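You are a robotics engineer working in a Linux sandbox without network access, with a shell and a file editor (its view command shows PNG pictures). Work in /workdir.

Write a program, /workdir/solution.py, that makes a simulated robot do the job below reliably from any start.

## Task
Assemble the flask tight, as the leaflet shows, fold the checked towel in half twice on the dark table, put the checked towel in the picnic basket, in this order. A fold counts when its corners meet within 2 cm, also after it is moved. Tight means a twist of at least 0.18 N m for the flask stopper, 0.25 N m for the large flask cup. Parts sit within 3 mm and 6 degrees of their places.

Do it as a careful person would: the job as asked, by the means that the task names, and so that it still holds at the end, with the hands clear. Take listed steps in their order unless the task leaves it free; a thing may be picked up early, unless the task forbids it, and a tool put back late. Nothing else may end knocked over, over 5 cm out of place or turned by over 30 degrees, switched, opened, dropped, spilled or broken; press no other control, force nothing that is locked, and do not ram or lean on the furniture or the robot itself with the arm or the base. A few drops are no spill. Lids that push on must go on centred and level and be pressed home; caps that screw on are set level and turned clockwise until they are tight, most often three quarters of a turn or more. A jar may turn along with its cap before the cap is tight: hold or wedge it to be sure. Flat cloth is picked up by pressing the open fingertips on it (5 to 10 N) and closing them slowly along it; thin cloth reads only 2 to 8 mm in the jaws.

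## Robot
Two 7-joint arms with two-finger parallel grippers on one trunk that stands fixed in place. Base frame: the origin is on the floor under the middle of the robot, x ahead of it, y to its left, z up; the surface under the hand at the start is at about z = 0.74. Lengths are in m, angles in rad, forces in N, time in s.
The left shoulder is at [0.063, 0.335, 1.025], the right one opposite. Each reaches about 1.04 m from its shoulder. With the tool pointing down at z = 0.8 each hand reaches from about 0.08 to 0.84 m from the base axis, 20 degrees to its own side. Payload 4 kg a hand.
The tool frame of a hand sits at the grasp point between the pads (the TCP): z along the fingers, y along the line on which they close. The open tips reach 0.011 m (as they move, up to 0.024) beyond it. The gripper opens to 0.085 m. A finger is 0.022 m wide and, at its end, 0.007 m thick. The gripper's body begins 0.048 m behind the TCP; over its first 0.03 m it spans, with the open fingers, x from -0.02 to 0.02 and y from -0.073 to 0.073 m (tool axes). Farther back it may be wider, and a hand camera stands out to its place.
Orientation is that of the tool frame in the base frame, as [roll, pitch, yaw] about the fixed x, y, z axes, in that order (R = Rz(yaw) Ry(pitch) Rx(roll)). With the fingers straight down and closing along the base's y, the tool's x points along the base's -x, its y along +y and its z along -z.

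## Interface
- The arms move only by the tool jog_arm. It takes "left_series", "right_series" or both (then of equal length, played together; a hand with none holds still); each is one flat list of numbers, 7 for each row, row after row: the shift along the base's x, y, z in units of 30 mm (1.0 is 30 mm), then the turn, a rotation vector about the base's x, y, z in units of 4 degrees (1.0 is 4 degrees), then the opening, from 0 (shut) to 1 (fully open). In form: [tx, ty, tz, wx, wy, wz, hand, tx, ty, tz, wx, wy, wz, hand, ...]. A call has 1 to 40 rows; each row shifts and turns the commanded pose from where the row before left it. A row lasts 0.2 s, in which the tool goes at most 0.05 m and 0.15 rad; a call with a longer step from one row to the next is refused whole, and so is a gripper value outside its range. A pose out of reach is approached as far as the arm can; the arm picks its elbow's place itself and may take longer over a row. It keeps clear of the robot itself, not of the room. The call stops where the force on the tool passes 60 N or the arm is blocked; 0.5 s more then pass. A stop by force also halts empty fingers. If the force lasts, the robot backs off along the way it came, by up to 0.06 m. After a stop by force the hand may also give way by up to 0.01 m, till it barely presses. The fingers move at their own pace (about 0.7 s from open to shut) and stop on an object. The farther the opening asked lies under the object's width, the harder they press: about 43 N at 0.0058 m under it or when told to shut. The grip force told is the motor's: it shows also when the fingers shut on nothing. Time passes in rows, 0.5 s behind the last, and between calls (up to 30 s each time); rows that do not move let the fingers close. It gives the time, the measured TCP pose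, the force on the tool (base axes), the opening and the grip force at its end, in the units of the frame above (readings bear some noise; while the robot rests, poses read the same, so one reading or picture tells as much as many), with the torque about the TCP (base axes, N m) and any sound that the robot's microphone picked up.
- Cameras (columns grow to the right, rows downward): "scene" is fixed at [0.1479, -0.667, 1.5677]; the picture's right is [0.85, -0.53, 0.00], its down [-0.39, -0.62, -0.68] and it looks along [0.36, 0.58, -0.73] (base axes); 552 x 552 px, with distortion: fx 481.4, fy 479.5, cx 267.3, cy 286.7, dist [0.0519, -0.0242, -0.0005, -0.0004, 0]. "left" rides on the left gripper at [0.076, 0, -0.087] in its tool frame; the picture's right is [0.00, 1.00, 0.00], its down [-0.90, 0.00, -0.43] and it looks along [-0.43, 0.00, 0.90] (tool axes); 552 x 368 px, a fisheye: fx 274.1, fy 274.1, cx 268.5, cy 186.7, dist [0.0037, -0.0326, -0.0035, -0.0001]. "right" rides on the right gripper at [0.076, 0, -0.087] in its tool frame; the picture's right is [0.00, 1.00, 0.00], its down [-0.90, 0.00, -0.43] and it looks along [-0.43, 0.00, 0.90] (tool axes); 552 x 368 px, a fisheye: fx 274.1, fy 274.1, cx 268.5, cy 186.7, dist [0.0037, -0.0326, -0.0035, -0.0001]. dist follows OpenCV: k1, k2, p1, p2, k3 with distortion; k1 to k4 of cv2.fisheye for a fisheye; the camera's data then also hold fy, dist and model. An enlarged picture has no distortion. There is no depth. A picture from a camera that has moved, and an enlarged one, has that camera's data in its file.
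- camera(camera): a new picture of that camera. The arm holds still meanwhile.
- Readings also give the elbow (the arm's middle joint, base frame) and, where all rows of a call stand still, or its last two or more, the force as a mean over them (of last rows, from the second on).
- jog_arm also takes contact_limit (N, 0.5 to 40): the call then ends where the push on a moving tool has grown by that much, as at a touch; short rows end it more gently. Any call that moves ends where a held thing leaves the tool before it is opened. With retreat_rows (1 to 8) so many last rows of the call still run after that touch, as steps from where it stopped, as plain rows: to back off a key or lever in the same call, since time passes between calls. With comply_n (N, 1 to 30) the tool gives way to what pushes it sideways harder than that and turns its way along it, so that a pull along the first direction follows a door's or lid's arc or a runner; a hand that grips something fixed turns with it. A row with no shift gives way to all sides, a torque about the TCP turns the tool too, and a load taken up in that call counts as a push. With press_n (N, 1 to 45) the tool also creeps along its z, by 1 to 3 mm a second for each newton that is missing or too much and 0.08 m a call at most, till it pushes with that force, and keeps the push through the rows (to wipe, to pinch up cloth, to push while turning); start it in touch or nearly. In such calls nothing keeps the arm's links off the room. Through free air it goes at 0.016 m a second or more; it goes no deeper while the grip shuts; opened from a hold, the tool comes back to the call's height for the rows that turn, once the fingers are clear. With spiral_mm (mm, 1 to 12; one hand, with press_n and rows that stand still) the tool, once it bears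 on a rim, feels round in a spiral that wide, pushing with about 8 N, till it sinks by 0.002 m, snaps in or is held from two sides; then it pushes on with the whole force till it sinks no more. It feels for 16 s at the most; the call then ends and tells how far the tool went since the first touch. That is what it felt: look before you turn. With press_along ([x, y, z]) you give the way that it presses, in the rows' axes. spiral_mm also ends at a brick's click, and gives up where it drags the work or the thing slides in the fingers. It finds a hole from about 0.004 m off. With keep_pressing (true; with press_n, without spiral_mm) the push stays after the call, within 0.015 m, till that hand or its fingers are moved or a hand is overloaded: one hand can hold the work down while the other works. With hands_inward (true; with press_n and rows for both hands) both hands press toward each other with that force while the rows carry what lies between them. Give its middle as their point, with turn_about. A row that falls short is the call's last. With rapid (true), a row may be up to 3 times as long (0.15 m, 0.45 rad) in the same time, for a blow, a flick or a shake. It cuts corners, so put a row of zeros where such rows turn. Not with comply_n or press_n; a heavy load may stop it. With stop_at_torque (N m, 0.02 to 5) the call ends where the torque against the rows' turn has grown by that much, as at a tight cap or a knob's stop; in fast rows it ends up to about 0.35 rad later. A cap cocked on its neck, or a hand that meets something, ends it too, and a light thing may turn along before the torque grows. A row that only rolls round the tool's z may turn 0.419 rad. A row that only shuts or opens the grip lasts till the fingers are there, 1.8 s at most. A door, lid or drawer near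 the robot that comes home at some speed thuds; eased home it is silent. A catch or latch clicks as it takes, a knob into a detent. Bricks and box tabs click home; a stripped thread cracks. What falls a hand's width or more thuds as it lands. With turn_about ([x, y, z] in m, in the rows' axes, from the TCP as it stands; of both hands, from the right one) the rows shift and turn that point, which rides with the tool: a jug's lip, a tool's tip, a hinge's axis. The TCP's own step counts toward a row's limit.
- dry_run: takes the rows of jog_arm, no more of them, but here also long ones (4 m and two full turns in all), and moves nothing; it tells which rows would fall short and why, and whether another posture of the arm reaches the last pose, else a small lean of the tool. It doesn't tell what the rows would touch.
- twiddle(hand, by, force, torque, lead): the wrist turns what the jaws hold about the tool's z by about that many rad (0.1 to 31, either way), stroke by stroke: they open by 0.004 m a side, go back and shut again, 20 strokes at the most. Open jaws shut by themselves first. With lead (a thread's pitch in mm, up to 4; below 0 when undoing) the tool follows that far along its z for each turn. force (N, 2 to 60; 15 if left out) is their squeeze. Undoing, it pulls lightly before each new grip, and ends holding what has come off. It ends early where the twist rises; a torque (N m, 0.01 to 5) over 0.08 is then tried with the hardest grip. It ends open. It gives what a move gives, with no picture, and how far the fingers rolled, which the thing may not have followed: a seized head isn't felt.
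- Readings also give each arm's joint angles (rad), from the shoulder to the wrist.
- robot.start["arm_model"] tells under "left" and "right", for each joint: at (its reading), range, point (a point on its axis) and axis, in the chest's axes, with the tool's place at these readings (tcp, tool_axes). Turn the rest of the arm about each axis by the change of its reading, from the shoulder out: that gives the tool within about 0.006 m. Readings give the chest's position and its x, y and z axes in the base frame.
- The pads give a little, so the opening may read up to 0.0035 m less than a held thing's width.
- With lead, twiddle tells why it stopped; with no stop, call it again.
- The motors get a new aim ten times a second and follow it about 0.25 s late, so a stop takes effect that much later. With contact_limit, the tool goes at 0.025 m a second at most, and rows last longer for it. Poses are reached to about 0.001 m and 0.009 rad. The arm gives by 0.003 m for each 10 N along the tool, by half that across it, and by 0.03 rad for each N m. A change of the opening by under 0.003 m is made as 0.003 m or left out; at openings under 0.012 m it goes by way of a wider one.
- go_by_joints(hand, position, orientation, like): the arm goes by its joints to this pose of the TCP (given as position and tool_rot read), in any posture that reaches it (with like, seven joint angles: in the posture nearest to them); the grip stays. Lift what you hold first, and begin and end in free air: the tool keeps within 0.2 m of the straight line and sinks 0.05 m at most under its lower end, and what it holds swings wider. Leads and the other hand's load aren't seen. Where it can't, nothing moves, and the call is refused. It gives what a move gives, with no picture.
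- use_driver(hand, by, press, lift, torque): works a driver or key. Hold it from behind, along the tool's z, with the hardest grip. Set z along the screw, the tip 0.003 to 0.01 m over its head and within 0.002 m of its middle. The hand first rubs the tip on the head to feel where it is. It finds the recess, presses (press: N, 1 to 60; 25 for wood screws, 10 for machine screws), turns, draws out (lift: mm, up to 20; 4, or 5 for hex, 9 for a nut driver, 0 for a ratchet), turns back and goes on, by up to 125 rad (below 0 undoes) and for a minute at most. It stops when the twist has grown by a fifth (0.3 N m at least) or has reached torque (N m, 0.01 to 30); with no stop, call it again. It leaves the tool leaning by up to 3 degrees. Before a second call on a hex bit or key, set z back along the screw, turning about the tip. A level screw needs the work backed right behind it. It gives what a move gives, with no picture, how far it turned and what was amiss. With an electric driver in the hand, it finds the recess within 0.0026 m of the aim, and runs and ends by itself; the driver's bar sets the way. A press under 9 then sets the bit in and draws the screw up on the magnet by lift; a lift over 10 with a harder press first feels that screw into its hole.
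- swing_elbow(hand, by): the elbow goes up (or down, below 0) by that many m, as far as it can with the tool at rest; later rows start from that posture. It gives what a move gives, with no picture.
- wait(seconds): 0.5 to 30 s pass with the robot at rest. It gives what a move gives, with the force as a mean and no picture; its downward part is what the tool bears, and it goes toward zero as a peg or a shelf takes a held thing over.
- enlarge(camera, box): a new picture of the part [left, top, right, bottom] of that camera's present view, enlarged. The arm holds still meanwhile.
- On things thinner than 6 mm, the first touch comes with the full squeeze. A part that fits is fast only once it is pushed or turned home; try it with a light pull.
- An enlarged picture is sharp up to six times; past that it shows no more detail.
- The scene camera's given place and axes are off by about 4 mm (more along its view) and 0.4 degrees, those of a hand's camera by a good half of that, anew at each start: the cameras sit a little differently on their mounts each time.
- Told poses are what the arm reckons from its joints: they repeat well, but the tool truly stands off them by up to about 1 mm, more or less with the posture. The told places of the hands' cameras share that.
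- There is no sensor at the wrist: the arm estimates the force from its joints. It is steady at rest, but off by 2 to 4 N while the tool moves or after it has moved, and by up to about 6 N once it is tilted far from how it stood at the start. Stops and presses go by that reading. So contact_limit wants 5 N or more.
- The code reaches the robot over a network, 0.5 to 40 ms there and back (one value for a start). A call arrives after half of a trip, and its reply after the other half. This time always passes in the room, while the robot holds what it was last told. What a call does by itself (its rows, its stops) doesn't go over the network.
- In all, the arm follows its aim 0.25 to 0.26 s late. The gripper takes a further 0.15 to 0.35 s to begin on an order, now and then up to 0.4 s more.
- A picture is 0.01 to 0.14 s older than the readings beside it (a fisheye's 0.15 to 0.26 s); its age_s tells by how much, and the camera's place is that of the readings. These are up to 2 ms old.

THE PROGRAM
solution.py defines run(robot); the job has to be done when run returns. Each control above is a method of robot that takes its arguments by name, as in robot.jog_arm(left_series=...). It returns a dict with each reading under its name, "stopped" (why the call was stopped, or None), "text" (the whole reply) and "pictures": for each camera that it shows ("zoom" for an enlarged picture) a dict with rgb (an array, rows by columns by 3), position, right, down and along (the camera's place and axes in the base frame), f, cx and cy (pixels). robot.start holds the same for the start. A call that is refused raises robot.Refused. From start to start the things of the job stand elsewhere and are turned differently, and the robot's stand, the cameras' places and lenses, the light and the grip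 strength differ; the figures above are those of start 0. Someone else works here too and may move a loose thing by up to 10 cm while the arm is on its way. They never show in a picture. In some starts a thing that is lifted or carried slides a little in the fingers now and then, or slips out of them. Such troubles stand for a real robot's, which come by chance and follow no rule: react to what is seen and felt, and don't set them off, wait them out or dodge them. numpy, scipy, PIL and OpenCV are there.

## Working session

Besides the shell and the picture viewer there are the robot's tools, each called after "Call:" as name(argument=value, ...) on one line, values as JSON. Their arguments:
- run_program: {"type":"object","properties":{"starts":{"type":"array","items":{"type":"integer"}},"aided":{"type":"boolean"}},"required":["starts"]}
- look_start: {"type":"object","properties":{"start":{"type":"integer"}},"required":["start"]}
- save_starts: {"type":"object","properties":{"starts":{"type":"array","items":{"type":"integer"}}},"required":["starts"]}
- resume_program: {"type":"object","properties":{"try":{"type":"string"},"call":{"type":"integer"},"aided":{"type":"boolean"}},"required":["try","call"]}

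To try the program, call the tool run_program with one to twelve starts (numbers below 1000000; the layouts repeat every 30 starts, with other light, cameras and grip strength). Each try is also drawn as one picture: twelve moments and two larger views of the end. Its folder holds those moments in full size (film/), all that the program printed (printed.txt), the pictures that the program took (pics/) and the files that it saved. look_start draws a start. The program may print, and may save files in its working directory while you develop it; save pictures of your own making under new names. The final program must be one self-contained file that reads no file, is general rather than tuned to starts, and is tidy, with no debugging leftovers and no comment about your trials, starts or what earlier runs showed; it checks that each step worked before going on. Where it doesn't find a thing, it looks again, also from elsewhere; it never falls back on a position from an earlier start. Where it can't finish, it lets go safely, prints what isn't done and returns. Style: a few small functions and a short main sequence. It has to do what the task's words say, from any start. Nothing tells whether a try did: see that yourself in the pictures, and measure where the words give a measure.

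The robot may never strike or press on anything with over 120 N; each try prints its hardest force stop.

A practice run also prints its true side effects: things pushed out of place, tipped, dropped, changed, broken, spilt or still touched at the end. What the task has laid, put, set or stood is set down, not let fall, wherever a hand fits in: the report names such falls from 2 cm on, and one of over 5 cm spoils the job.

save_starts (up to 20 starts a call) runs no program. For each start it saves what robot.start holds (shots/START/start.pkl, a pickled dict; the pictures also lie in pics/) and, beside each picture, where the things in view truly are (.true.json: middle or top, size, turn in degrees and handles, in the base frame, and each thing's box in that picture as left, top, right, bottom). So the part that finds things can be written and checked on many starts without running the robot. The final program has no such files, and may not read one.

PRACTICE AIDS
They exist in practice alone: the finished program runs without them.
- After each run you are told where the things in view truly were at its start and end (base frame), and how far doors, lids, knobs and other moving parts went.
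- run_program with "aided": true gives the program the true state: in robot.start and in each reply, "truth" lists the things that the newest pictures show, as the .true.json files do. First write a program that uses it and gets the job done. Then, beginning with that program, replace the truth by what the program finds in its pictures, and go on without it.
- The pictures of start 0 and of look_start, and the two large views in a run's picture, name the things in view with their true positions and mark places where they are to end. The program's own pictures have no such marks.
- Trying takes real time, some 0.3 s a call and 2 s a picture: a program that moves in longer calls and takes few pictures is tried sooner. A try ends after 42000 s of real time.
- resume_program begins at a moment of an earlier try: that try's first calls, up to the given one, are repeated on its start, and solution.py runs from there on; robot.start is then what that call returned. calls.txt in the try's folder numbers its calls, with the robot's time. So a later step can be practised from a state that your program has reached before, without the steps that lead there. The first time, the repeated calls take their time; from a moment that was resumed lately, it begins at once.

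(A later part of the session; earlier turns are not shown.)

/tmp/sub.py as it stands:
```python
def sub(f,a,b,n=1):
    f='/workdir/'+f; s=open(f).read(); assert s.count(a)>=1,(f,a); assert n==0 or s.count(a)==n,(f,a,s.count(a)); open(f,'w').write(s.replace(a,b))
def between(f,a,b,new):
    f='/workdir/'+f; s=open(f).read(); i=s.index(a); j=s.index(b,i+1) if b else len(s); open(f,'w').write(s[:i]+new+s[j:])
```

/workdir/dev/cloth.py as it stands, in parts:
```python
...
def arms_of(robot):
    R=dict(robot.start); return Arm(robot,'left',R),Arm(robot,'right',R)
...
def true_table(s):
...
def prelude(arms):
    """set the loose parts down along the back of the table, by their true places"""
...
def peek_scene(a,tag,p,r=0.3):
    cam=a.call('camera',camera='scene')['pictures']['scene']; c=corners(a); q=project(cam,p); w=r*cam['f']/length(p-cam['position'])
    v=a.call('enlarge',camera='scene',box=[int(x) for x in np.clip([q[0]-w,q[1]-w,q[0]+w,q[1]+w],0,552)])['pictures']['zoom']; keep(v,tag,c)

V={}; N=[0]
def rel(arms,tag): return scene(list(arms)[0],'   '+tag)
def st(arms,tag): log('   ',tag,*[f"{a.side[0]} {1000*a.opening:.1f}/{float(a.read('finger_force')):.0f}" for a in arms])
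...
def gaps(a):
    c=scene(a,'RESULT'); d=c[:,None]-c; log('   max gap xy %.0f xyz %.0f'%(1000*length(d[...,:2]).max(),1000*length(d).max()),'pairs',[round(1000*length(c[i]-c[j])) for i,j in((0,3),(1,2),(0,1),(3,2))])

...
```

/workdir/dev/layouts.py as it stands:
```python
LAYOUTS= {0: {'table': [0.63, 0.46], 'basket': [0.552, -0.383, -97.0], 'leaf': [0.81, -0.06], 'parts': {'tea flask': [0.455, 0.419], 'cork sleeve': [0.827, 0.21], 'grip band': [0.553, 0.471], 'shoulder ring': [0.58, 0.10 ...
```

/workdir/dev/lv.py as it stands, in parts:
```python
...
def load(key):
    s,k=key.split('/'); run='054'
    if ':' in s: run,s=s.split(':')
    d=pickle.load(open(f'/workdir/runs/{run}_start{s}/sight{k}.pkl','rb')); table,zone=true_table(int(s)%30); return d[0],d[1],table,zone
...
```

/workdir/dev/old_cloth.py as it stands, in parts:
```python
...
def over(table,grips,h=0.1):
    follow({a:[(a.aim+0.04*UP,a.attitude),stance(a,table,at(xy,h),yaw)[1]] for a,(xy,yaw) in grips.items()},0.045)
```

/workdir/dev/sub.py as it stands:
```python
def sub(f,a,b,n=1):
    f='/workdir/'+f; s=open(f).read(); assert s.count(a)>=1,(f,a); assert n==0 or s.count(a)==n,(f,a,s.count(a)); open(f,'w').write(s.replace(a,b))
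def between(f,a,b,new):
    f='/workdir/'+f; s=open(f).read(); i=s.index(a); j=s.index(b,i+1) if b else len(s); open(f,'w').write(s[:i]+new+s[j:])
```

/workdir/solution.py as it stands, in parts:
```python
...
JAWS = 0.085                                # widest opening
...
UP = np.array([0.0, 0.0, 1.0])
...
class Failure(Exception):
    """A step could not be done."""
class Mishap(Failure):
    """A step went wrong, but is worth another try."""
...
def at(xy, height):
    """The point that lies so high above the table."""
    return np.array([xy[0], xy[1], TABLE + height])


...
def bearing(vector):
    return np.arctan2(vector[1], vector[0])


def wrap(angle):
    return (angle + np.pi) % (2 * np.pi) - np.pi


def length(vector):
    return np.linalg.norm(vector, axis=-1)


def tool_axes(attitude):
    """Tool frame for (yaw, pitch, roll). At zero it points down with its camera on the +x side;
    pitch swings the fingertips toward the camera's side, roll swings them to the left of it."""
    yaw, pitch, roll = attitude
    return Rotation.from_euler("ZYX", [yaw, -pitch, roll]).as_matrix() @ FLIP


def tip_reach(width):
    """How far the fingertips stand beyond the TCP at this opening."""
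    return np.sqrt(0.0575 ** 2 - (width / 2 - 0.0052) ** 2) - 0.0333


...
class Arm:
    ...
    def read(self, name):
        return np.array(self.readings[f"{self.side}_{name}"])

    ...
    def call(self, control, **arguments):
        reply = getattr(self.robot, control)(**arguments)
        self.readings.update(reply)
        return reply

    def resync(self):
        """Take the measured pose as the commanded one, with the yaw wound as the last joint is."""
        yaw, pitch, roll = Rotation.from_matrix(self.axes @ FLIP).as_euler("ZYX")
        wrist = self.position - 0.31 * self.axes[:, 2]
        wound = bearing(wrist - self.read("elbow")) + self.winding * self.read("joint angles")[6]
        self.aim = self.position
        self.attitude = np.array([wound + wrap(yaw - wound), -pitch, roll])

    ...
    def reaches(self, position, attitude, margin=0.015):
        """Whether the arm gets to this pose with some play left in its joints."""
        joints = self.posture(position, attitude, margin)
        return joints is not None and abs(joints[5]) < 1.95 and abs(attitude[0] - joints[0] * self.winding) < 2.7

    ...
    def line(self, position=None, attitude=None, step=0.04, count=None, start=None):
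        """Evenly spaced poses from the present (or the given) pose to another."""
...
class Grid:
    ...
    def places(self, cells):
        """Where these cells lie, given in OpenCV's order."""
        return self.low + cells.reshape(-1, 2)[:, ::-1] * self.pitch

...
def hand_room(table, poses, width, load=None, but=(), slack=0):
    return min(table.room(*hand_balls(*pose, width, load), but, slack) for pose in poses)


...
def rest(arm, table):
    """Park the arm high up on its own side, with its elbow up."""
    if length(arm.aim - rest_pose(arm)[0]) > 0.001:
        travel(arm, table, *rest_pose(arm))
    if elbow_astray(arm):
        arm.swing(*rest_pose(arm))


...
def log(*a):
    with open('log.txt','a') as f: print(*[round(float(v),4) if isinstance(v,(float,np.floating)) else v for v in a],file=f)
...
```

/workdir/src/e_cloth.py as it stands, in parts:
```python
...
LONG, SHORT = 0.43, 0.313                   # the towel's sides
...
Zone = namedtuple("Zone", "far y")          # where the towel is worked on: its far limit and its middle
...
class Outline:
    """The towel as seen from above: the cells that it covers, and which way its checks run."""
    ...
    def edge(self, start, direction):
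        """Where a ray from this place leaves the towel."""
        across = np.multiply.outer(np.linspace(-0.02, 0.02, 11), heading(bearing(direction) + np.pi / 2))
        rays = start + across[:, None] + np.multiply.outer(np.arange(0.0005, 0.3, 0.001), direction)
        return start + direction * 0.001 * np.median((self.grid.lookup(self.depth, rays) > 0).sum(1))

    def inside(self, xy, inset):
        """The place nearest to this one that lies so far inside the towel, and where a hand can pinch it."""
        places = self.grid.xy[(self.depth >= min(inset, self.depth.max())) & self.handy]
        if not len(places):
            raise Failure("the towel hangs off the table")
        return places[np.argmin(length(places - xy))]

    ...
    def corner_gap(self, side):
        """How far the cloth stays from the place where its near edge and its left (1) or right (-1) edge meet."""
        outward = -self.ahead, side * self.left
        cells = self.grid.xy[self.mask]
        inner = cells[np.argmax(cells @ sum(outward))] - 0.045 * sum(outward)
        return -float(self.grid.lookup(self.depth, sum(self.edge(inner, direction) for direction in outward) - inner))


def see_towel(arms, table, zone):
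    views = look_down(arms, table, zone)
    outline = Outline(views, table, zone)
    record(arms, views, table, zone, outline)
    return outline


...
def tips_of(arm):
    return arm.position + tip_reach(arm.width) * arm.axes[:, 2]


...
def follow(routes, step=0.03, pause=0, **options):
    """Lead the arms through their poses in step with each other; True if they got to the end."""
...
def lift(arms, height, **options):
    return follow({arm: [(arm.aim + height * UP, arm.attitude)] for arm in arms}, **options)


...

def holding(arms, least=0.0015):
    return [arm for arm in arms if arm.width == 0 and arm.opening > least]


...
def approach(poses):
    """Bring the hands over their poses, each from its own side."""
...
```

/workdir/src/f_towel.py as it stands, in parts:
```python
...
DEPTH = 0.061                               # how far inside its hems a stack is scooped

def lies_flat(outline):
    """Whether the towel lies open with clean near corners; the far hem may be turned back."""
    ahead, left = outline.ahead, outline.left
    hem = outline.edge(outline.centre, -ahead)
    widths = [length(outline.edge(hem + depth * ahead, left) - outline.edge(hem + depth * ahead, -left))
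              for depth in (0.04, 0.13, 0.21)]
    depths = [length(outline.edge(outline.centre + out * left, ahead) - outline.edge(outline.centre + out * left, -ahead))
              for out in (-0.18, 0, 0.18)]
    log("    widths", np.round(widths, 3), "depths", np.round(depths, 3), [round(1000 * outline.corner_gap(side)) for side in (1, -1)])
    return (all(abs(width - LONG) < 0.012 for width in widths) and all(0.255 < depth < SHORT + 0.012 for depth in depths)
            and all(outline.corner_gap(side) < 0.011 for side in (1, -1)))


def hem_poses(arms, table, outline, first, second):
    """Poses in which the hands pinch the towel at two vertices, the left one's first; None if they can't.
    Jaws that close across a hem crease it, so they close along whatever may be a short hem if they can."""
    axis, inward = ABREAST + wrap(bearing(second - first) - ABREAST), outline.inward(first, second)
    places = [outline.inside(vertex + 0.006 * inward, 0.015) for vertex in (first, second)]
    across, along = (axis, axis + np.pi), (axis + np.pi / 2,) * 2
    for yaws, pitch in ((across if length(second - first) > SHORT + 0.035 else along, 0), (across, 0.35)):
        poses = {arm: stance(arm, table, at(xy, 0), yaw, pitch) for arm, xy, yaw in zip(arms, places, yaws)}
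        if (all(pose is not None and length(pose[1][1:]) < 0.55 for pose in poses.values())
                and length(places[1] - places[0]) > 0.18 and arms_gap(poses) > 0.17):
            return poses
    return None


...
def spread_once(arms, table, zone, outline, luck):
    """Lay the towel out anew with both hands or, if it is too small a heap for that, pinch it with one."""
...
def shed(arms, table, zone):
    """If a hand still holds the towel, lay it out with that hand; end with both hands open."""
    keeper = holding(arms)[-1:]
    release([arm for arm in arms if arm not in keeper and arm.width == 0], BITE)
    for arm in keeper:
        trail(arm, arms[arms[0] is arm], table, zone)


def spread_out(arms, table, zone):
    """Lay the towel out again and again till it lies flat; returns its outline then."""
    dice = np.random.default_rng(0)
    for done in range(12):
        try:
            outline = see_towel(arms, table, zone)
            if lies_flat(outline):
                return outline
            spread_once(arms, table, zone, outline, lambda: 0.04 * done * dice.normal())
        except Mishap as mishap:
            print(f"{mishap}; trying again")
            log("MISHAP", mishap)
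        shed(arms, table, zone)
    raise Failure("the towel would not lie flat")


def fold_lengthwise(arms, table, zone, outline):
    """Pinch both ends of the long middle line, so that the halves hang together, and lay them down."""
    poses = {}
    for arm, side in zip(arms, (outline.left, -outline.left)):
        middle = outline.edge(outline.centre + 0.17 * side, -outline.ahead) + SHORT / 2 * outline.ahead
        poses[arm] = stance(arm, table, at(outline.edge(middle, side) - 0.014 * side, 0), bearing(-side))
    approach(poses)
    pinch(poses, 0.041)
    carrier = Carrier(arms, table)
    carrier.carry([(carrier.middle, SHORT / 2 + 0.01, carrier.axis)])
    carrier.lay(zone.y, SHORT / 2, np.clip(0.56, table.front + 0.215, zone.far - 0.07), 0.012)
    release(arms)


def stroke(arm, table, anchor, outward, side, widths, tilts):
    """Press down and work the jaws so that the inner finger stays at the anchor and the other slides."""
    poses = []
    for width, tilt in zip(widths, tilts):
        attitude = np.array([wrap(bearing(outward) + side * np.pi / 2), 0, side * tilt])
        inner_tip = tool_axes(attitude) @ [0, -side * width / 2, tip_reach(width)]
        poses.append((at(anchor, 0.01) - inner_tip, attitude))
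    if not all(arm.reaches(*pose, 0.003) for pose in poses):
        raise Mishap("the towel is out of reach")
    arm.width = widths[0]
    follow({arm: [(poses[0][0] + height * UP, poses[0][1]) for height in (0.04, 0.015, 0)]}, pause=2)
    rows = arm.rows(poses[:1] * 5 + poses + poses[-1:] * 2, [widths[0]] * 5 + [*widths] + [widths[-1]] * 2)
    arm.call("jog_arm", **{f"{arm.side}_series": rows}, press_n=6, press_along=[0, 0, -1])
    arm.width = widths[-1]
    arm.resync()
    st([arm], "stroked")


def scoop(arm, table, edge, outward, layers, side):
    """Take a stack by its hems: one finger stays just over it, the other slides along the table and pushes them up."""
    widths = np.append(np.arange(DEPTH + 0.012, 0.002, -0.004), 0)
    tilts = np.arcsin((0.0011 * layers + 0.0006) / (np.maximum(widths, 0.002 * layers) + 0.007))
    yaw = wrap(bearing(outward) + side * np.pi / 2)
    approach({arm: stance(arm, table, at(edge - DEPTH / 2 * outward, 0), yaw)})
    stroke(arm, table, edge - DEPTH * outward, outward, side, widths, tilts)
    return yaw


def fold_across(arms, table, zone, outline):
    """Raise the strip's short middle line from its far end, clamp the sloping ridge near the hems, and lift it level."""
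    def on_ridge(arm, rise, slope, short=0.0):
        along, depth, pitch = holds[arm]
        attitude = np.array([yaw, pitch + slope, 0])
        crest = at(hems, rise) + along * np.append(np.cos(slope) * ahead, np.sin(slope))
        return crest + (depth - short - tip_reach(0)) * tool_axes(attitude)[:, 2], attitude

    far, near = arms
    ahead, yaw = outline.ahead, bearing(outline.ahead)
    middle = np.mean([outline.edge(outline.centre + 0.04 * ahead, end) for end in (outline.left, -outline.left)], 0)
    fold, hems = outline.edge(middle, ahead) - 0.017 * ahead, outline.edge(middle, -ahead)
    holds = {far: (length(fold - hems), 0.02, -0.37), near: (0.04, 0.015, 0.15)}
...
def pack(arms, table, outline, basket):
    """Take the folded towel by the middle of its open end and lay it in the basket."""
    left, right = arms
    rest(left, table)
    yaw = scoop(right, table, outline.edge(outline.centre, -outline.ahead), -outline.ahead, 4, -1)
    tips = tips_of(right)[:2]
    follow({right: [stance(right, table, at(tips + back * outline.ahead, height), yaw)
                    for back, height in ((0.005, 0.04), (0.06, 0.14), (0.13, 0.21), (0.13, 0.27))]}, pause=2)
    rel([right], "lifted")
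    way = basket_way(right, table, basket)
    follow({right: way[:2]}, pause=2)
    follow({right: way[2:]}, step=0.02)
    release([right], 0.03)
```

View /tmp/m.png

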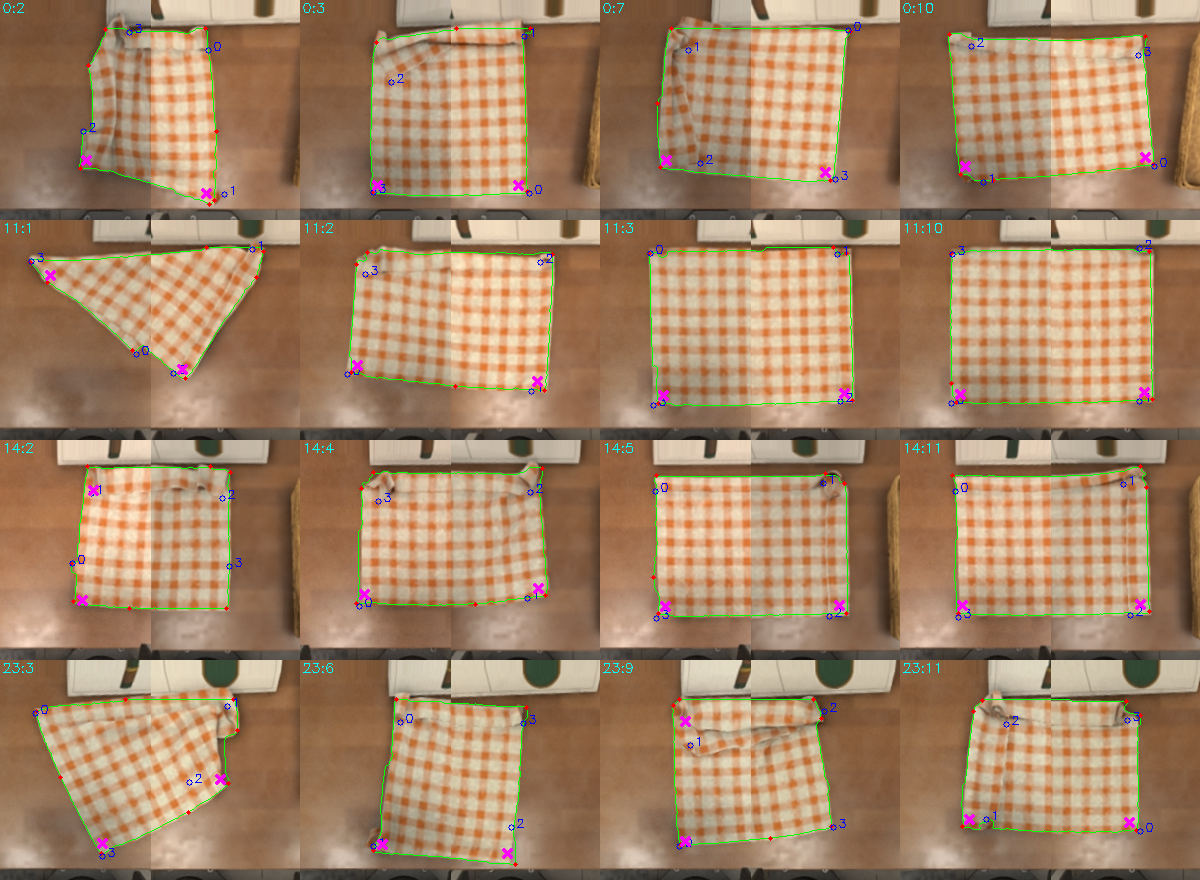

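```bash
cd /workdir; cat > /tmp/ed.py <<'EOF'
exec(open('/workdir/dev/sub.py').read())
f='src/f_towel.py'
between(f,'def lies_flat','def hem_poses','''def spans(outline):
    """The towel's width at three distances from its near edge, and its depth at three places."""
    ahead, left, centre = outline.ahead, outline.left, outline.centre
    hem = outline.edge(centre, -ahead)
    return (np.array([outline.chord(hem + depth * ahead, left) for depth in (0.04, 0.13, 0.21)]),
            np.array([outline.chord(centre + out * outline.size[1] * left, ahead) for out in (-0.42, 0, 0.42)]))


def lies_flat(outline):
    """Whether the towel lies open with clean near corners; the far hem may be turned back."""
    widths, depths = spans(outline)
    log("    widths", np.round(widths, 3), "depths", np.round(depths, 3), [round(1000 * outline.corner_gap(side)) for side in (1, -1)])
    return (np.all(np.abs(widths - LONG) < 0.012) and np.all((depths > 0.255) & (depths < SHORT + 0.012))
            and all(outline.corner_gap(side) < 0.011 for side in (1, -1)))


def lies_narrow(outline):
    """Whether the towel lies as it would with a short hem turned over."""
    widths, depths = spans(outline)
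    return 0.345 < widths.min() < LONG - 0.012 and np.ptp(widths) < 0.05 and depths.min() > 0.22


''')
between(f,'def spread_out','def fold_lengthwise','''def stroke(arm, table, anchor, outward, side, widths, tilts):
    """Press down and work the jaws so that the inner finger stays at the anchor and the other slides.
    Returns False, with nothing moved, if the arm doesn't get there."""
    poses = []
    for width, tilt in zip(widths, tilts):
        attitude = np.array([wrap(bearing(outward) + side * np.pi / 2), 0, side * tilt])
        inner_tip = tool_axes(attitude) @ [0, -side * width / 2, tip_reach(width)]
        poses.append((at(anchor, 0.01) - inner_tip, attitude))
    if not all(arm.reaches(*pose, 0.003) for pose in poses) or hand_room(table, poses[:1] + poses[-1:], max(widths)) < 0:
        return False
    if length(arm.aim - poses[0][0]) > 0.15:
        approach({arm: poses[0]})
    arm.width = widths[0]
    follow({arm: [(poses[0][0] + height * UP, poses[0][1]) for height in (0.04, 0.015, 0)]}, pause=2)
    rows = arm.rows(poses[:1] * 5 + poses + poses[-1:] * 2, [widths[0]] * 5 + [*widths] + [widths[-1]] * 2)
    arm.call("jog_arm", **{f"{arm.side}_series": rows}, press_n=6, press_along=[0, 0, -1])
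    arm.width = widths[-1]
    arm.resync()
    st([arm], "stroked")
    return True


def smooth(arms, table, outline):
    """Stroke both ends of the towel outward, which opens out a hem that is turned over on top."""
    widths = np.linspace(0.013, JAWS, 13)
    for arm, outward in zip(arms, (outline.left, -outline.left)):
        hem = outline.edge(outline.centre + 0.13 * outward, -outline.ahead)
        for inner in (hem + depth * outline.ahead for depth in (0.19, 0.11, 0.025)):
            anchor = outline.edge(inner, outward) - (LONG - outline.chord(inner, outward) + 0.028) * outward
            if stroke(arm, table, anchor, outward, arm.winding, widths, 0 * widths):
                lift([arm], 0.04)


def spread_out(arms, table, zone):
    """Lay the towel out again and again till it lies flat; returns its outline then."""
    dice, smoothed = np.random.default_rng(0), False
    for done in range(16):
        try:
            outline = see_towel(arms, table, zone)
            if lies_flat(outline):
                return outline
            smoothed = lies_narrow(outline) and not smoothed
            if smoothed:
                smooth(arms, table, outline)
            else:
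                spread_once(arms, table, zone, outline, lambda: 0.03 * done * dice.normal())
        except Mishap as mishap:
            print(f"{mishap}; trying again")
            log("MISHAP", mishap)
        shed(arms, table, zone)
    raise Failure("the towel would not lie flat")


''')
s=open('/workdir/'+f).read()
i=s.index('def stroke',s.index('def fold_lengthwise')); j=s.index('def fold_across')
s=s[:i]+'''def scoop(arm, table, edge, outward, layers, side):
    """Take a stack by its hems: one finger stays just over it, the other slides along the table and pushes them up."""
    widths = np.append(np.arange(DEPTH + 0.012, 0.002, -0.004), 0)
    tilts = np.arcsin((0.0011 * layers + 0.0006) / (np.maximum(widths, 0.002 * layers) + 0.007))
    if not stroke(arm, table, edge - DEPTH * outward, outward, side, widths, tilts):
        raise Mishap("the towel is out of reach")
    return wrap(bearing(outward) + side * np.pi / 2)


'''+s[j:]
open('/workdir/'+f,'w').write(s)
e='src/e_cloth.py'
sub(e,'''    def inside(self, xy, inset):''','''    def chord(self, through, direction):
        """How wide the towel is along this line."""
        return length(self.edge(through, direction) - self.edge(through, -direction))

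    def inside(self, xy, inset):''')
sub(e,'least=0.0015','least=0.0012',2)
sub(f,'''    rel([right], "lifted")
''','''    rel([right], "lifted"); peek_scene(right, "lifted", tips_of(right) - 0.1 * UP, 0.17)
''')
sub(f,'''    follow({right: way[2:]}, step=0.02)
''','''    follow({right: way[2:]}, step=0.02)
    gaps(right); peek_scene(right, "laid", at(basket[0], 0), 0.2)
''')
EOF
python3 /tmp/ed.py
cat > dev/x16.py <<'EOF'
def run(robot):
    arms=L,R=arms_of(robot); s,table,zone=prelude(arms); V['layout']=s; b=LAYOUTS[s]['basket']
    try:
        o=spread_out(arms,table,zone)
        fold_lengthwise(arms,table,zone,o); o=see_towel(arms,table,zone); gaps(L); peek_scene(L,'f1',at(o.centre,0),0.25)
        fold_across(arms,table,zone,o); o=see_towel(arms,table,zone); gaps(L); peek_scene(L,'f2',at(o.centre,0),0.15)
        pack(arms,table,o,(np.array(b[:2]),np.radians(b[2]+90))); rest(R,table); gaps(L); peek_scene(L,'end',at(b[:2],0),0.2)
    except Failure as f: log('FAILED',f)
EOF
./mk.sh dev/layouts.py dev/cloth.py dev/x16.py
cat > /tmp/t.py <<'EOF'
import pickle,glob,sys
sys.path.insert(0,'/workdir'); import os; os.chdir('/tmp')
import solution as S, numpy as np
for s in (0,11,14,23,13):
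    out=[]
    for k in range(12):
        f=f'/workdir/runs/058_start{s}/sight{k}.pkl'
        if not os.path.exists(f): continue
        views,c,lay,zone=pickle.load(open(f,'rb')); t,_=S.true_table(lay)
        o=S.Outline(views,t,S.Zone(*zone)); w,d=S.spans(o)
        out.append(f"{k}:{'F' if S.lies_flat(o) else 'N' if S.lies_narrow(o) else '-'}{int(1000*w.min())}")
    print(s,*out)
EOF
time python3 /tmp/t.py
```

```text
0 0:-0 1:-165 2:-246 3:-310 4:-310 5:-308 6:-310 7:N353 8:N354 9:N380 10:N386 11:N382
11 0:-82 1:-0 2:N393 3:N393 4:N392 5:N402 6:N392 7:N402 8:N396 9:N402 10:N402 11:N401
14 0:-129 1:-266 2:-293 3:-294 4:N360 5:N379 6:N372 7:N380 8:N382 9:N378 10:N380 11:N382
23 0:-0 1:-0 2:-274 3:-294 4:-307 5:-322 6:-260 7:-268 8:-304 9:-288 10:-302 11:-335
13 0:-6 1:-108 2:-136 3:-0 4:N398 5:N401 6:-426 7:-431 8:-436 9:F432 10:-0 11:-159
real	0m33.039s
user	0m31.325s
sys	0m0.812s
```

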